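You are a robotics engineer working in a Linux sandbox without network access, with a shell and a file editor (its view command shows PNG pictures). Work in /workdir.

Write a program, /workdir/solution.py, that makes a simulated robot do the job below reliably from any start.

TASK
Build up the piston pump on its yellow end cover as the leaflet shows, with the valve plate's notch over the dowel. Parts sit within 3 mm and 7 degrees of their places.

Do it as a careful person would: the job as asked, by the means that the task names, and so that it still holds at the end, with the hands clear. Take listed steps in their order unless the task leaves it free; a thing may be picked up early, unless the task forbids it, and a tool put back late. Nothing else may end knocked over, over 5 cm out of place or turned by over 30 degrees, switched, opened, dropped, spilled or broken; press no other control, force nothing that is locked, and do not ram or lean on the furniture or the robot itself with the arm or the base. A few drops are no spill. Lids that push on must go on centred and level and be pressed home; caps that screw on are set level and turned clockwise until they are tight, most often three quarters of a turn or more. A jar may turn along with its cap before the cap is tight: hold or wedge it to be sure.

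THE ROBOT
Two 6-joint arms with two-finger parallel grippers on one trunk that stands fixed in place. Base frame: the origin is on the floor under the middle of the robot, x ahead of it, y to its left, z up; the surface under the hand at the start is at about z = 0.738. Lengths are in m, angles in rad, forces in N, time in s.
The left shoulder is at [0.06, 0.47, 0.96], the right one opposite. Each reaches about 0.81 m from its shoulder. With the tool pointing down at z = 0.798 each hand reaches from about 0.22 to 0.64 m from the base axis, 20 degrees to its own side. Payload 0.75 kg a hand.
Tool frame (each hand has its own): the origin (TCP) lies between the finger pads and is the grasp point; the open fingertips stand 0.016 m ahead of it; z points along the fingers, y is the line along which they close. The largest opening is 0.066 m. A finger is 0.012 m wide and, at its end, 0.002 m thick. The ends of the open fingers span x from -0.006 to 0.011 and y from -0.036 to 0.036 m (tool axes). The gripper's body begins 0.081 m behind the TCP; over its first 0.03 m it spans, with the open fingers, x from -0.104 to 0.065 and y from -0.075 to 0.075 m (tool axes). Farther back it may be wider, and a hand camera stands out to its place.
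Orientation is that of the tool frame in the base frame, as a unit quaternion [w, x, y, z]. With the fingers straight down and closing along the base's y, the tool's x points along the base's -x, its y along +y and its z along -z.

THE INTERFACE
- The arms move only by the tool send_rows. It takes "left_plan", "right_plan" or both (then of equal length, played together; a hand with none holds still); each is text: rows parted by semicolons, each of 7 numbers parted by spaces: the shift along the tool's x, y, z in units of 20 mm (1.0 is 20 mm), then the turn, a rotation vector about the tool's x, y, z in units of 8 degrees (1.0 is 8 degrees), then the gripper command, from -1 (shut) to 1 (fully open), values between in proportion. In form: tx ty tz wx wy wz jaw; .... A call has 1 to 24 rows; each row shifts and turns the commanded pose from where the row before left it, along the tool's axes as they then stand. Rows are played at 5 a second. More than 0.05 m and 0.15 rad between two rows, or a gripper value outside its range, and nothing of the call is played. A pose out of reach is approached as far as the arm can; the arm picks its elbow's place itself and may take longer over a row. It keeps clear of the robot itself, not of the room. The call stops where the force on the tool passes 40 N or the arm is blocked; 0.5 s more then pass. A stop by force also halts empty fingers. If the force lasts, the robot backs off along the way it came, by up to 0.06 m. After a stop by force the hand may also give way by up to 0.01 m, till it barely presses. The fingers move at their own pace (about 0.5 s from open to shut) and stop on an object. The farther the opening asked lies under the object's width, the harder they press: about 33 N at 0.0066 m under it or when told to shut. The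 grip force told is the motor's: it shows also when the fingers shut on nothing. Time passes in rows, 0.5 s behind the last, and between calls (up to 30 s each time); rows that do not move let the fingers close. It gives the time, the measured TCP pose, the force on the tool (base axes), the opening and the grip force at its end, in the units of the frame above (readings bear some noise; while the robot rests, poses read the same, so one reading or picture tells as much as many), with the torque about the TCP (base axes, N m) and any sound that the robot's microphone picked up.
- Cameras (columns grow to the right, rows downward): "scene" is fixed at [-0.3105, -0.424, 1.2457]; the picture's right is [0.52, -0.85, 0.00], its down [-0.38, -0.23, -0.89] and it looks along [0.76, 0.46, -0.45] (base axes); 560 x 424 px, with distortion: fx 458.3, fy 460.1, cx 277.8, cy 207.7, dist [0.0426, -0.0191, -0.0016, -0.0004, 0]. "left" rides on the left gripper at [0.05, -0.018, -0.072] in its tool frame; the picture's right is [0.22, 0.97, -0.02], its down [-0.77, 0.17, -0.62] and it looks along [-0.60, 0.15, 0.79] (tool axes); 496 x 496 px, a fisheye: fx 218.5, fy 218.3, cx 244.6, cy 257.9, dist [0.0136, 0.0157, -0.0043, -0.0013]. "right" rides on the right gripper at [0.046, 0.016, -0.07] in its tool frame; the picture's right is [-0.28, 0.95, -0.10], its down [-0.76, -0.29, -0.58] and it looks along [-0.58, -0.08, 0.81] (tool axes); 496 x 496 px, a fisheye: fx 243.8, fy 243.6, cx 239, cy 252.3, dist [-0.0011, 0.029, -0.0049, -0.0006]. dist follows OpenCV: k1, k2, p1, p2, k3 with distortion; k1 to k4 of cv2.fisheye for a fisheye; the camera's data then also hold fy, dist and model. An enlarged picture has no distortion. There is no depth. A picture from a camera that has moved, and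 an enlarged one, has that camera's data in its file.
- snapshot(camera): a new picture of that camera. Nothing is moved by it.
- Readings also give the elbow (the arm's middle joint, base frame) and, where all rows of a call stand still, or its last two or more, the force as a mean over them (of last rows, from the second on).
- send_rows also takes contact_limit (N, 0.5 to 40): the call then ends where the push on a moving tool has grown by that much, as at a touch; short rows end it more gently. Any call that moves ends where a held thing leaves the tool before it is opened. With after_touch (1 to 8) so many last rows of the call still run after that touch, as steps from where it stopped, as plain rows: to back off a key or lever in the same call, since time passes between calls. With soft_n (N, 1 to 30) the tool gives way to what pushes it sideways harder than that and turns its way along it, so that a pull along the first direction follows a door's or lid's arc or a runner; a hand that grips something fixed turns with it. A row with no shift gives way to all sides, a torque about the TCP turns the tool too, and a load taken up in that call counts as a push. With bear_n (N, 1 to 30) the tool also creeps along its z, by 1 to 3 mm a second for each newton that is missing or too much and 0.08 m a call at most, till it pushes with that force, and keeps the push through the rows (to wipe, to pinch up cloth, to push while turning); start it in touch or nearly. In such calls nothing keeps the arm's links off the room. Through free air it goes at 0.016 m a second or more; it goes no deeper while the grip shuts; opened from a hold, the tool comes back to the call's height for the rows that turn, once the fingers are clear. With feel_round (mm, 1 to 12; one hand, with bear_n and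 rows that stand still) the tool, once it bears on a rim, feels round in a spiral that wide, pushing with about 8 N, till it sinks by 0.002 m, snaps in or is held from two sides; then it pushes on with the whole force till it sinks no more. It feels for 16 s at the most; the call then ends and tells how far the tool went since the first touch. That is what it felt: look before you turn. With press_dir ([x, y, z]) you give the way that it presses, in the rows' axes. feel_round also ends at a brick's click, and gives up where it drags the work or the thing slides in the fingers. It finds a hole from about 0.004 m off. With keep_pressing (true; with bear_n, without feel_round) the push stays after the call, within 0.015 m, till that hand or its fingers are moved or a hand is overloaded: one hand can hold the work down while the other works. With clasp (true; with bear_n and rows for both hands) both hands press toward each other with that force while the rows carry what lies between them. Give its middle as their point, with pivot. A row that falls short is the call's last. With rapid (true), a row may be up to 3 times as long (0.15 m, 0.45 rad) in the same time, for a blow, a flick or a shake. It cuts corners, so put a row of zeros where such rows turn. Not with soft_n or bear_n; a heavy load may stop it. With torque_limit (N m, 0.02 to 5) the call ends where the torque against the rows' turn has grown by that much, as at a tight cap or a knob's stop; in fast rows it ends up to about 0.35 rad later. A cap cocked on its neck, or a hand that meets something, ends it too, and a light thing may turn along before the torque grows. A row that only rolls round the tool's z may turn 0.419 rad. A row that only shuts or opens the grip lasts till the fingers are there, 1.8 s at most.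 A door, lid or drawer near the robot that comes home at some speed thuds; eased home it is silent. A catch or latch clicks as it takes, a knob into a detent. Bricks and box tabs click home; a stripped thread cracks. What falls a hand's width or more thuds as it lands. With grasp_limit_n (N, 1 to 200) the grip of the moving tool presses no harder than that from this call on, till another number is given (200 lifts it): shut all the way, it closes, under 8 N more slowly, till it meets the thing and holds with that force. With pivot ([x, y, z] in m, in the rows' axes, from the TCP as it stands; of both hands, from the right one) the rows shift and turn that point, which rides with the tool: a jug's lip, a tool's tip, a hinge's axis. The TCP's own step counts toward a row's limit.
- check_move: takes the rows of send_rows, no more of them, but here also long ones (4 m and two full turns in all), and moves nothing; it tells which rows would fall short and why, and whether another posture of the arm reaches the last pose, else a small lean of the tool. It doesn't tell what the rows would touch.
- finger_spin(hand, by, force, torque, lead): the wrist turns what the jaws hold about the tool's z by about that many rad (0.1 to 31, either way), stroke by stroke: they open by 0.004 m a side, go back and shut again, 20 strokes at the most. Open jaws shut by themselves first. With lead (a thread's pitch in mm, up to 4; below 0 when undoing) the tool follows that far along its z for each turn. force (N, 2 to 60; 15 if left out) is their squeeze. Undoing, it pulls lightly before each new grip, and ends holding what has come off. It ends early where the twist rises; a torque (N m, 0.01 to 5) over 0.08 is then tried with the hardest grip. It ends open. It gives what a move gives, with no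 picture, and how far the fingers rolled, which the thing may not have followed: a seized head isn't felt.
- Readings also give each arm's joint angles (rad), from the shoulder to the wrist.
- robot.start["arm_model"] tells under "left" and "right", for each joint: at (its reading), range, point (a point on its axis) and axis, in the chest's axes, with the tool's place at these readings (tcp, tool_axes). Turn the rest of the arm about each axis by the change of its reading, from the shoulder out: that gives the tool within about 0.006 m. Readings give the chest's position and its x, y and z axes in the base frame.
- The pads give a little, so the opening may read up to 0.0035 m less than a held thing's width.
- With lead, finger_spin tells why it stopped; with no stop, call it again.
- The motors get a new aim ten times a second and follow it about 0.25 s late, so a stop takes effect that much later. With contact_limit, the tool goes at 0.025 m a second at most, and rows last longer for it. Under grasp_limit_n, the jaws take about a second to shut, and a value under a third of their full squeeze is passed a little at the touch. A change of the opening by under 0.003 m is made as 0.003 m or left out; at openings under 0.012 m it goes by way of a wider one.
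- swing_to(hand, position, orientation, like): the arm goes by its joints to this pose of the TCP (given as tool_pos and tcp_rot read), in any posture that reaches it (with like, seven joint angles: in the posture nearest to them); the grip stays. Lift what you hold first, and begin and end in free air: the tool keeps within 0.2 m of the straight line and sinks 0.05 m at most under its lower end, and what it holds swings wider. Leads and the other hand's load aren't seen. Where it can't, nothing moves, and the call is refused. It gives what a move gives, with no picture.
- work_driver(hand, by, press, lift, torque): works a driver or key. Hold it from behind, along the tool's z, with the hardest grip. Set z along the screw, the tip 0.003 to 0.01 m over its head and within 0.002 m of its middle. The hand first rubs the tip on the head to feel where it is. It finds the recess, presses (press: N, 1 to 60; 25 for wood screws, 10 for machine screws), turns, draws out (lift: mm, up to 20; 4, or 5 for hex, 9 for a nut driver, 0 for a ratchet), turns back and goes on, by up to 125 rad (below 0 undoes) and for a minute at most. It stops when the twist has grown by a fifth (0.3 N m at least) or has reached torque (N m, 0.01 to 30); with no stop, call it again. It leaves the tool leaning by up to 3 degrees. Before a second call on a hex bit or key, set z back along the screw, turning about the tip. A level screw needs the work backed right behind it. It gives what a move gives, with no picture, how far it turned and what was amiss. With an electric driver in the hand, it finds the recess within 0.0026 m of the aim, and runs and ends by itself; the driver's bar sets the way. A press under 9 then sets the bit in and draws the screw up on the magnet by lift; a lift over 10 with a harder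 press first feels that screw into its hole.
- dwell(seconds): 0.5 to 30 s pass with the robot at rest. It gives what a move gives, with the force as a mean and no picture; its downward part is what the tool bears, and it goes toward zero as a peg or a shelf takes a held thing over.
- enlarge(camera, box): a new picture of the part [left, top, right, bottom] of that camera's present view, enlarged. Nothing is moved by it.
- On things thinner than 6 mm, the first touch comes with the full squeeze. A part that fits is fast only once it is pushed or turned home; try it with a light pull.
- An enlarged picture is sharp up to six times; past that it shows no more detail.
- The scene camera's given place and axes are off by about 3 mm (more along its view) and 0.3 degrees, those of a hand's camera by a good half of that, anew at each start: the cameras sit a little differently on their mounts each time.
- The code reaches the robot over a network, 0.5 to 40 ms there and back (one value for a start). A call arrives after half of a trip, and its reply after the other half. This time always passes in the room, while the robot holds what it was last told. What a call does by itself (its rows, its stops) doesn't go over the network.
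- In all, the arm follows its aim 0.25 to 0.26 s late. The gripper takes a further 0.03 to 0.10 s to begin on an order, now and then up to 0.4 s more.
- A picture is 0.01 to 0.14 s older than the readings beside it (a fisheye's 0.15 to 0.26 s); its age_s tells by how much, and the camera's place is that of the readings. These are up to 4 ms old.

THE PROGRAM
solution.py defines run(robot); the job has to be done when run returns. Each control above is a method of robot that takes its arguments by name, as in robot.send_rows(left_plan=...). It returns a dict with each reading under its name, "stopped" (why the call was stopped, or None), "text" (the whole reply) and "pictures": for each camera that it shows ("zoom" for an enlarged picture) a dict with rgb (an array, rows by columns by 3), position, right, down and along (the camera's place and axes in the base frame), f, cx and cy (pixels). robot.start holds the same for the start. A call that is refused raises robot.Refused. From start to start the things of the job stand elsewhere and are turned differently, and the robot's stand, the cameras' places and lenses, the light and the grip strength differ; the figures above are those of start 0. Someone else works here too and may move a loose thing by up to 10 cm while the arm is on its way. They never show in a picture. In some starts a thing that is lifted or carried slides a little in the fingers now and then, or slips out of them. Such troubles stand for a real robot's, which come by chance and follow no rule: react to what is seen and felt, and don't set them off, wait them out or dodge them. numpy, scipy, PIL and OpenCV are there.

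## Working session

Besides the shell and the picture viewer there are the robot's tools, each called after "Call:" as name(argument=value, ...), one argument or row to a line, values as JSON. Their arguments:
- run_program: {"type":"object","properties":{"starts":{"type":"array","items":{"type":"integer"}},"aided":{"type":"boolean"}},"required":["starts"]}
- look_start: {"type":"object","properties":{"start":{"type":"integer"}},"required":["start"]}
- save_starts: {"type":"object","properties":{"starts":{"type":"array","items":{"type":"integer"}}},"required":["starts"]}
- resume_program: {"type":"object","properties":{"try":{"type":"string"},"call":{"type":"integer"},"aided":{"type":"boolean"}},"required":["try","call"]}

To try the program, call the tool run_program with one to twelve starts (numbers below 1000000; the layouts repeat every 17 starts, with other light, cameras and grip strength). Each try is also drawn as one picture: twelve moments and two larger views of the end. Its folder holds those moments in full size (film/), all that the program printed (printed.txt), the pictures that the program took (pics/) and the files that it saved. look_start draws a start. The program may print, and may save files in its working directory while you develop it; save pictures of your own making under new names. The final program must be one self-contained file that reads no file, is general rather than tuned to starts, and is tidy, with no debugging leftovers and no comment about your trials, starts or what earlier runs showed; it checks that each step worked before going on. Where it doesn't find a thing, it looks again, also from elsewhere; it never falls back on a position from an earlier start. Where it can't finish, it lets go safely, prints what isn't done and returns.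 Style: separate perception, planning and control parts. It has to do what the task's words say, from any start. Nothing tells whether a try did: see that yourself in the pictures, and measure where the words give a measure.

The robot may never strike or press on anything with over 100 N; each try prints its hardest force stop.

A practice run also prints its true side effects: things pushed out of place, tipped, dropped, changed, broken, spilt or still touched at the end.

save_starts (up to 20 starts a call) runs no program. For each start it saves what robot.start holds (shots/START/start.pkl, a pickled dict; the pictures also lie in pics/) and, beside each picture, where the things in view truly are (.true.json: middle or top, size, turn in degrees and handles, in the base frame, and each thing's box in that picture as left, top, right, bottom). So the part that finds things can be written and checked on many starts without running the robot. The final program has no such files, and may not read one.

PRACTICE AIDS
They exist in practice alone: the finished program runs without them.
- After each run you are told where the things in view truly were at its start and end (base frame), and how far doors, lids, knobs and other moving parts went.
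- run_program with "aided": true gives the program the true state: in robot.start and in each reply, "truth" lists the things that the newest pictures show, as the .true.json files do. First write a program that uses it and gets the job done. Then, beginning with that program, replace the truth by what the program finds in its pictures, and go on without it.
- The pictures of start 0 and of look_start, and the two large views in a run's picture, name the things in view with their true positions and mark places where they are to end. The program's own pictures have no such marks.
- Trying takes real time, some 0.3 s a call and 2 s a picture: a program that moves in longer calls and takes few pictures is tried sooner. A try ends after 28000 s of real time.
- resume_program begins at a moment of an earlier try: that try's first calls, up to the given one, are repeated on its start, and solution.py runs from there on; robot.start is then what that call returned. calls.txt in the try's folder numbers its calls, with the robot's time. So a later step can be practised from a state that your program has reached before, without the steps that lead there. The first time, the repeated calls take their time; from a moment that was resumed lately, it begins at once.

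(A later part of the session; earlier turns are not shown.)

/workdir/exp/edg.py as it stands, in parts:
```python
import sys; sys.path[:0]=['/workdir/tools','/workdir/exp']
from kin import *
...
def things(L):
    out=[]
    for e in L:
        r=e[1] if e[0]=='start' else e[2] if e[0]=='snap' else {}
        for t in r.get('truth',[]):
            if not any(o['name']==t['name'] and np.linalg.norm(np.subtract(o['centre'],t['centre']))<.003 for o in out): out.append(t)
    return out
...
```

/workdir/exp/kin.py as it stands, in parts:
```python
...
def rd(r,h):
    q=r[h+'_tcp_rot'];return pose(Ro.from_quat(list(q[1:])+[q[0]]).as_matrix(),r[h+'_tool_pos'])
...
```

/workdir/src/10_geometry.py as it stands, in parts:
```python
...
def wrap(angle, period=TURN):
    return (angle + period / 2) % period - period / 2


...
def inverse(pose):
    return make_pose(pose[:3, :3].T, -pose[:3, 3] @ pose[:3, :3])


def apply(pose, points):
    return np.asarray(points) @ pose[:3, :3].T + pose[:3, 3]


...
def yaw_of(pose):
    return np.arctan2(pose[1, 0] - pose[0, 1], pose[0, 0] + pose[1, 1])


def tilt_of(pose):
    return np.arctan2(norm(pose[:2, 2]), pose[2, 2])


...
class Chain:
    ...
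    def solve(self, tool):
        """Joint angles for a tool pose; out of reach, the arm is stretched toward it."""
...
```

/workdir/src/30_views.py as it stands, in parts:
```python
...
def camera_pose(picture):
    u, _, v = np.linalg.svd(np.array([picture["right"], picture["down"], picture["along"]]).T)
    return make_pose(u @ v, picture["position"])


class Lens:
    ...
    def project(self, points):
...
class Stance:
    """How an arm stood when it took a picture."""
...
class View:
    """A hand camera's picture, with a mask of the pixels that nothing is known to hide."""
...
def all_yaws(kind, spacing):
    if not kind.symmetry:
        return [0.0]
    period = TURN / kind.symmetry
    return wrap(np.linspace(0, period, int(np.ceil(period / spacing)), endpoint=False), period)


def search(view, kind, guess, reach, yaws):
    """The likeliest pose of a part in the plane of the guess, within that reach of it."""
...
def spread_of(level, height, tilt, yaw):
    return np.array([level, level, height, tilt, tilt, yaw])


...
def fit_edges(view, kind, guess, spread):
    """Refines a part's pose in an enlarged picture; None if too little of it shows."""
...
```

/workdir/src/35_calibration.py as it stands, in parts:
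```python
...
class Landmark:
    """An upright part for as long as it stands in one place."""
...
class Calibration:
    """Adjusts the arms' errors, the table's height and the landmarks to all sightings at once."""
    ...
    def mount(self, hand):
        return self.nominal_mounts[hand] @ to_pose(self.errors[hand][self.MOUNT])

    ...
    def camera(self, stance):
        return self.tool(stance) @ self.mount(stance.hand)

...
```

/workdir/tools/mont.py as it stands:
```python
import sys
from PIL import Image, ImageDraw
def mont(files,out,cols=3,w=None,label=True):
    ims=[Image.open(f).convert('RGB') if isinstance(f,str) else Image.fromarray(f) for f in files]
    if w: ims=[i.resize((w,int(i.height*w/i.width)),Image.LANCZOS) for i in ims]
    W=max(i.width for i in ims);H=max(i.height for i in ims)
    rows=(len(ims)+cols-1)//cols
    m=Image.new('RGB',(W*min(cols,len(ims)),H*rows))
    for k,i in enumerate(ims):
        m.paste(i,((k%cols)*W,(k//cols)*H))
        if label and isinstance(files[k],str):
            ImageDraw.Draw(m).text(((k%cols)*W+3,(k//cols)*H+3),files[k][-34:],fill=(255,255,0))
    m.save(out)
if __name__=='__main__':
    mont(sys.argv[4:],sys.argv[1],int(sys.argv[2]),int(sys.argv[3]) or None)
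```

```bash
cd /workdir && cat > tools/lib.py <<'E'
import os; os.environ.setdefault('OMP_NUM_THREADS','1'); os.environ.setdefault('OPENBLAS_NUM_THREADS','1')
import glob,sys,pickle,time
sys.path.insert(0,'/workdir/tools')
from mont import mont
for _f in sorted(glob.glob('/workdir/src/[0-8]*.py')): exec(compile(open(_f).read(),_f,'exec'))
np.set_printoptions(precision=2,suppress=True,linewidth=200)
def overlay(view,kind,pose,text=None):
    im=view.rgb.copy();c=view.clear
    im[(cv2.dilate(c,None)-c)>0]=(0,255,255)
    if pose is not None:
        for u in view.lens.project(apply(pose,kind.edges[:,:3])):
            if abs(u).max()<3000: cv2.circle(im,(int(round(u[0]*16)),int(round(u[1]*16))),14,(255,0,255),-1,cv2.LINE_AA,4)
    if text: cv2.putText(im,text,(4,20),0,.65,(0,0,0),4);cv2.putText(im,text,(4,20),0,.65,(255,255,0),2)
    return im
E
cat > /tmp/a.py <<'E'
import sys; sys.path[:0]=['/workdir/tools','/workdir/exp']
from lib import *
from edg import things,rd
KN={'cover':COVER,'valve':VALVE,'retainer':RETAINER,'thrust':THRUST,'cylinder':BARREL,'spring':SPRING,'guide':GUIDE,'shaft':SHAFT,'pump piston':PISTON}
ims=[]
for s in (0,4,13):
    L=pickle.load(open(f'runs/004_start{s}/log.pkl','rb'));st=L[0][1];th=things(L)
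    mounts={h:inverse(rd(st,h))@camera_pose(st['pictures'][h]) for h in SIDE};cal=Calibration(mounts);marks={};out=[]
    for e in L:
        if e[0]!='zoom' or e[1]=='scene' or e[-1]=='jaw': continue
        h=e[1];p=e[2]['pictures']['zoom'];k=KN[e[-1]];T=camera_pose(p)@inverse(mounts[h]);sn=Stance(h,CHAINS[h].solve(T),0.)
        t=min((t for t in th if e[-1] in t['name']),key=lambda t:norm(T[:2,3]-t['centre'][:2]))
        m=marks.setdefault(id(t),Landmark(np.array([*t['centre'][:2],t['foot_top_z'][0]+k.height,t['yaw']*DEG]),tuple(x+k.height for x in k.supports)))
        t0=time.time();v=View(p,sn,cal.mount(h),.066);g=inverse(cal.camera(sn))@m.pose
        g=search(v,k,g,.03 if k is COVER else .012,all_yaws(k,2*DEG if k is COVER else 5*DEG));t1=time.time()
        f=fit_edges(v,k,g,spread_of(.003,.01,.06 if k is COVER else .02,.1));t2=time.time()
        if f is None: print(k.name,'none');continue
        if f.quality>.4: cal.add(f,m)
        out.append((k,f,m,t,t1-t0,t2-t1,time.time()-t2));ims.append((f.quality,overlay(v,k,f.pose,'%s %.2f'%(k.name,f.quality))))
    for k,f,m,t,*tm in out:
        W=cal.camera(f.stance)@f.pose
        print(s,f.stance.hand[0],'%-16s q%.2f'%(k.name,f.quality),(W[:3,3]-[*t['centre'][:2],t['foot_top_z'][0]+k.height])*1e3,(W[:3,3]-m.state[:3])*1e3,'yaw %.1f tilt %.1f'%(wrap(yaw_of(W)-t['yaw']*DEG)/DEG,tilt_of(W)/DEG),np.array(tm))
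    print(cal.table,[cal.errors[h][:6]/DEG for h in SIDE])
mont([i for q,i in sorted(ims,key=lambda a:a[0])[:12]],'v/a.png',4,400)
E
python3 /tmp/a.py
```

```text
0 l end cover        q0.45 [-6.4344  0.4927 -2.2481] [-0.2566  0.2935 -1.168 ] yaw 0.5 tilt 7.3 [0.4956 0.0062 0.0026]
0 l end cover        q0.90 [-6.2084  0.0687 -0.9742] [-0.0306 -0.1305  0.1059] yaw 0.2 tilt 0.7 [0.4594 0.0059 0.0039]
0 l valve plate      q0.51 [-1.8519  0.6136 -4.2468] [ 0.6276  0.5633 -2.9786] yaw -0.2 tilt 6.2 [0.3567 0.0091 0.0059]
0 l valve plate      q0.77 [-2.6438  0.4291 -0.9467] [-0.1643  0.3788  0.3215] yaw 1.0 tilt 1.1 [0.3339 0.0079 0.0068]
0 l retainer plate   q0.73 [-3.7794  1.5365  0.135 ] [0.7194 0.243  1.1717] yaw 1.2 tilt 2.1 [0.0542 0.0075 0.0165]
0 l retainer plate   q0.67 [-4.4527  1.2166 -0.9577] [ 0.0461 -0.0769  0.079 ] yaw 1.3 tilt 0.7 [0.0575 0.0081 0.0104]
0 l thrust plate     q0.75 [-0.9362  0.3011 -1.2761] [ 0.2604 -0.0157 -0.2129] yaw -3.3 tilt 0.7 [0.0094 0.0051 0.0031]
0 l thrust plate     q0.65 [-1.6601  0.1565  0.3093] [-0.4635 -0.1602  1.3725] yaw -3.3 tilt 0.7 [0.0093 0.005  0.0073]
0 l cylinder barrel  q0.78 [-1.774  -3.4948 -1.1693] [-0.1555  0.0445 -0.0309] yaw 0.4 tilt 0.7 [0.057  0.0073 0.0223]
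0 l cylinder barrel  q0.80 [-1.8402 -3.518  -0.7281] [-0.2217  0.0214  0.4102] yaw 0.4 tilt 1.8 [0.0575 0.0073 0.0086]
0 l spring           q0.60 [-1.8932 -0.565  -1.7318] [ 0.3036 -0.1283 -0.295 ] yaw -2.2 tilt 0.5 [0.0078 0.0046 0.0047]
0 l spring           q0.46 [-2.5906 -0.1324 -2.3611] [-0.3939  0.3044 -0.9244] yaw -2.2 tilt 0.5 [0.0073 0.0051 0.0111]
0 l ball guide       q0.57 [ 0.3243 -1.9672 -2.0951] [ 0.086  -0.0641 -0.5919] yaw -2.3 tilt 0.3 [0.0076 0.0049 0.0059]
0 l ball guide       q0.77 [ 0.2581 -1.9359 -2.8258] [ 0.0197 -0.0328 -1.3225] yaw -2.3 tilt 1.7 [0.0086 0.005  0.0127]
0 r end cover        q1.00 [-6.1686  0.4143 -0.719 ] [0.0092 0.2151 0.3611] yaw 0.0 tilt 0.2 [0.4587 0.007  0.0275]
0 r end cover        q0.98 [-6.153  -0.0158 -1.1083] [ 0.0248 -0.215  -0.0282] yaw 0.1 tilt 0.0 [0.4494 0.0059 0.0183]
0 r drive shaft      q0.91 [-4.113  -0.7236 -1.0812] [-0.0347  0.0998  0.0919] yaw -0.0 tilt 0.2 [0.007  0.0038 0.0194]
0 r drive shaft      q0.94 [-3.9832 -0.8596 -0.793 ] [ 0.0951 -0.0362  0.3801] yaw 0.0 tilt 0.1 [0.0068 0.0036 0.0136]
0 r piston           q1.00 [-5.519  -1.7407 -2.3401] [ 0.0365 -0.2141 -0.9359] yaw 0.0 tilt 0.1 [0.0065 0.0037 0.0073]
0 r piston           q1.00 [-5.6347 -1.4724 -2.5018] [-0.0792  0.0541 -1.0975] yaw 0.0 tilt 0.1 [0.0066 0.0038 0.015 ]
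0 r piston           q1.00 [-4.2504 -1.1317 -0.9108] [0.0087 0.3261 0.2784] yaw -0.1 tilt 0.0 [0.0067 0.0038 0.008 ]
0 r piston           q1.00 [-4.2478 -1.7535 -1.0115] [ 0.0113 -0.2957  0.1778] yaw -0.1 tilt 0.1 [0.0066 0.0037 0.0165]
0 r piston           q1.00 [-4.4623 -1.6179 -2.5818] [ 0.1758 -0.2026 -1.2097] yaw -0.0 tilt 0.0 [0.0066 0.0037 0.0088]
0 r piston           q1.00 [-4.8813 -1.265  -1.8631] [-0.2432  0.1504 -0.4909] yaw -0.0 tilt 0.1 [0.0065 0.0038 0.0194]
0.735758462444474 [array([ 1.6051,  0.0129,  0.299 , -3.0344, -0.9847, -1.696 ]), array([ 0.6771,  0.1006, -0.2323, -1.3774,  1.4466, -0.7933])]
4 l end cover        q0.95 [ 2.9925  4.0836 -3.2201] [-0.0862  0.0423  0.3314] yaw 0.3 tilt 0.2 [0.4379 0.0062 0.0017]
4 l end cover        q0.93 [ 2.9157  3.9601 -3.4846] [-0.163  -0.0812  0.0669] yaw 0.4 tilt 0.2 [0.44   0.0068 0.002 ]
4 l valve plate      q0.80 [ 2.0019  3.167  -4.149 ] [-0.0123  0.1204 -0.2028] yaw 0.1 tilt 0.3 [0.3456 0.008  0.0014]
4 l valve plate      q0.87 [ 1.8761  3.168  -4.2669] [-0.1381  0.1214 -0.3207] yaw 0.4 tilt 1.0 [0.3259 0.0089 0.004 ]
4 l retainer plate   q0.77 [ 1.6036  3.442  -2.1727] [0.4395 0.3158 1.3512] yaw 1.4 tilt 0.7 [0.0566 0.0072 0.0073]
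4 l retainer plate   q0.71 [ 1.176   3.176  -3.5384] [ 0.0119  0.0498 -0.0145] yaw 0.8 tilt 0.5 [0.0571 0.0073 0.0097]
4 l thrust plate     q0.94 [ 0.0125  3.3115 -4.2951] [-0.0179  0.0569 -0.4635] yaw 1.0 tilt 0.2 [0.0097 0.0064 0.0037]
4 l thrust plate     q0.68 [ 0.1472  3.2152 -3.3131] [ 0.1167 -0.0394  0.5185] yaw 1.0 tilt 0.6 [0.0096 0.0054 0.0068]
4 l cylinder barrel  q0.91 [ 1.2551  4.0635 -4.2654] [ 0.0249 -0.0354 -0.4076] yaw 0.6 tilt 0.5 [0.0568 0.0073 0.004 ]
4 l cylinder barrel  q0.57 [ 1.0334  4.1141 -3.6001] [-0.1967  0.0152  0.2577] yaw 0.7 tilt 0.1 [0.0579 0.0075 0.0086]
4 l spring           q0.60 [-1.0584  4.9245 -3.8725] [ 0.1479 -0.1513  0.0016] yaw 1.0 tilt 0.1 [0.0077 0.0046 0.0049]
4 l spring           q0.42 [-1.3701  5.2349 -4.0768] [-0.1638  0.1592 -0.2027] yaw 1.0 tilt 0.3 [0.0074 0.0052 0.0101]
4 l ball guide       q0.68 [-0.6294  5.5308 -4.928 ] [ 0.5273 -0.3477 -0.8238] yaw 0.8 tilt 1.0 [0.0076 0.0052 0.0225]
4 l ball guide       q0.81 [-1.6739  6.5457 -5.8596] [-0.5172  0.6672 -1.7555] yaw 0.5 tilt 1.5 [0.0077 0.0086 0.0204]
4 r end cover        q0.99 [ 3.2021  3.9612 -3.1055] [ 0.1234 -0.0801  0.4459] yaw 0.2 tilt 0.2 [0.479  0.0068 0.0263]
4 r end cover        q0.99 [ 2.9413  4.0589 -3.8904] [-0.1375  0.0176 -0.3389] yaw 0.3 tilt 0.1 [0.4457 0.0055 0.0183]
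4 r drive shaft      q1.00 [ 8.2422  4.1545 -2.0426] [0.1156 0.5669 1.4417] yaw 0.0 tilt 0.1 [0.0065 0.0035 0.0063]
4 r drive shaft      q0.93 [ 8.0912  3.3438 -2.1984] [-0.0354 -0.2438  1.2859] yaw 0.1 tilt 0.2 [0.0067 0.0035 0.0136]
4 r piston           q1.00 [ 6.685   1.1987 -2.9348] [-0.3041 -0.0472  0.7734] yaw 0.1 tilt 0.0 [0.0068 0.0039 0.0076]
4 r piston           q1.00 [ 7.2473  1.5756 -2.5399] [0.2582 0.3298 1.1684] yaw 0.1 tilt 0.1 [0.0073 0.004  0.0157]
4 r piston           q1.00 [ 7.4886  1.4306 -2.8125] [ 0.1725 -0.1969 -2.6874] yaw 0.0 tilt 0.0 [0.0074 0.0042 0.0085]
4 r piston           q1.00 [ 7.134   1.192  -2.8117] [-0.1821 -0.4355 -2.6865] yaw 0.0 tilt 0.1 [0.0074 0.0042 0.0178]
4 r piston           q1.00 [ 7.9634  1.3908 -2.3144] [ 0.0579 -0.2058 -2.219 ] yaw -0.0 tilt 0.0 [0.0075 0.0042 0.0094]
4 r piston           q1.00 [ 7.7859  1.2954 -2.4076] [-0.1196 -0.3011 -2.3122] yaw 0.0 tilt 0.1 [0.0073 0.0042 0.0202]
0.7411711075102093 [array([-0.5498,  0.1058,  0.3116,  0.1032,  0.2089,  0.813 ]), array([ 1.7271,  0.3707, -0.5761, -3.1754, -2.4297, -1.6157])]
13 l end cover        q0.99 [-0.1836 -1.2563 -2.6398] [0.14   0.1236 0.4   ] yaw 0.7 tilt 0.6 [0.4371 0.008  0.0017]
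13 l end cover        q0.91 [-0.6057 -1.4824 -3.1646] [-0.2821 -0.1024 -0.1248] yaw 0.8 tilt 0.2 [0.4433 0.0058 0.002 ]
13 l valve plate      q0.80 [-0.9853 -0.0976 -2.8099] [0.0177 0.1577 0.2656] yaw 0.1 tilt 0.7 [0.3382 0.0057 0.0014]
13 l valve plate      q0.77 [-0.914  -0.3368 -2.9461] [ 0.089  -0.0815  0.1294] yaw 0.1 tilt 0.5 [0.3377 0.0064 0.0039]
13 l retainer plate   q0.81 [-0.9334 -1.3978 -1.6264] [0.1752 0.1491 1.4601] yaw 0.4 tilt 1.7 [0.0583 0.0071 0.009 ]
13 l retainer plate   q0.76 [-0.8758 -1.2431 -3.293 ] [ 0.2328  0.3039 -0.2065] yaw 0.3 tilt 0.7 [0.0576 0.0074 0.0053]
13 l thrust plate     q0.95 [-0.8457 -1.2626 -3.8849] [-0.2391 -0.2422 -0.5369] yaw -0.3 tilt 0.1 [0.0096 0.0048 0.0031]
13 l thrust plate     q0.67 [-0.1864 -0.912  -2.3876] [0.4201 0.1083 0.9605] yaw -0.3 tilt 1.3 [0.0098 0.0055 0.0078]
13 l cylinder barrel  q0.96 [-0.536  -1.1818 -3.1276] [-0.179 -0.277  0.175] yaw 0.6 tilt 0.4 [0.0576 0.0076 0.0041]
13 l cylinder barrel  q0.83 [-0.4051 -0.6556 -3.6169] [-0.0481  0.2492 -0.3143] yaw 0.8 tilt 0.3 [0.058  0.0071 0.0092]
13 l spring           q0.70 [ 0.4542 -1.4545 -4.4861] [-0.0755  0.5463 -1.2434] yaw -0.1 tilt 0.3 [0.0074 0.0061 0.0049]
13 l spring           q0.48 [ 0.6583 -2.6695 -1.8417] [ 0.1287 -0.6687  1.4009] yaw -0.0 tilt 0.2 [0.0074 0.0043 0.0102]
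13 l ball guide       q0.52 [-0.7055 -0.5875 -4.9333] [ 0.0224 -0.3765 -1.3334] yaw -0.1 tilt 0.8 [0.0092 0.0054 0.0225]
13 l ball guide       q0.75 [-0.3284  0.7224 -6.5381] [ 0.3995  0.9334 -2.9383] yaw -0.5 tilt 2.1 [0.0076 0.0046 0.0059]
13 r end cover        q0.99 [-0.2791 -1.4105 -2.4647] [ 0.0445 -0.0305  0.5751] yaw 0.8 tilt 0.1 [0.4465 0.0062 0.0254]
13 r end cover        q0.97 [ -1.8125  -2.2502 -10.1935] [-1.4889 -0.8703 -7.1537] yaw 0.9 tilt 0.9 [0.4136 0.0059 0.0218]
13 r drive shaft      q1.00 [ 0.708  -1.0607 -2.2842] [-0.1089 -0.1575  0.7951] yaw -0.0 tilt 0.2 [0.0075 0.0042 0.0145]
13 r drive shaft      q0.84 [ 0.9616 -0.6103 -2.3966] [0.1447 0.2929 0.6827] yaw 0.2 tilt 0.2 [0.0077 0.004  0.0154]
13 r piston           q1.00 [-0.2361  0.7007 -2.7822] [-0.2906  0.4601  0.3936] yaw 0.0 tilt 0.1 [0.0073 0.0045 0.0083]
13 r piston           q1.00 [ 0.3296 -0.1637 -2.8937] [ 0.2751 -0.4044  0.2821] yaw 0.1 tilt 0.1 [0.0073 0.0043 0.0178]
13 r piston           q1.00 [ 0.4452 -0.5983 -3.4651] [-0.1087  0.2489 -0.1962] yaw 0.1 tilt 0.1 [0.0073 0.0061 0.0093]
13 r piston           q1.00 [ 0.6526 -1.1275 -3.5173] [ 0.0987 -0.2802 -0.2484] yaw 0.1 tilt 0.1 [0.0071 0.004  0.0089]
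13 r piston           q1.00 [ 0.9783 -1.2492 -2.3975] [ 0.6003 -0.5621 -2.8287] yaw 0.1 tilt 0.0 [0.0073 0.004  0.0191]
13 r piston           q1.00 [-0.3234 -0.5069 -2.6697] [-0.7015  0.1802 -3.1009] yaw 0.0 tilt 0.1 [0.0072 0.0042 0.0191]
0.7357486905550451 [array([ 0.5486,  0.4238,  0.2544, -1.9675, -0.5426,  0.4892]), array([ 0.8044,  0.2552,  0.1317, -2.7244, -0.4737,  1.0891])]
```

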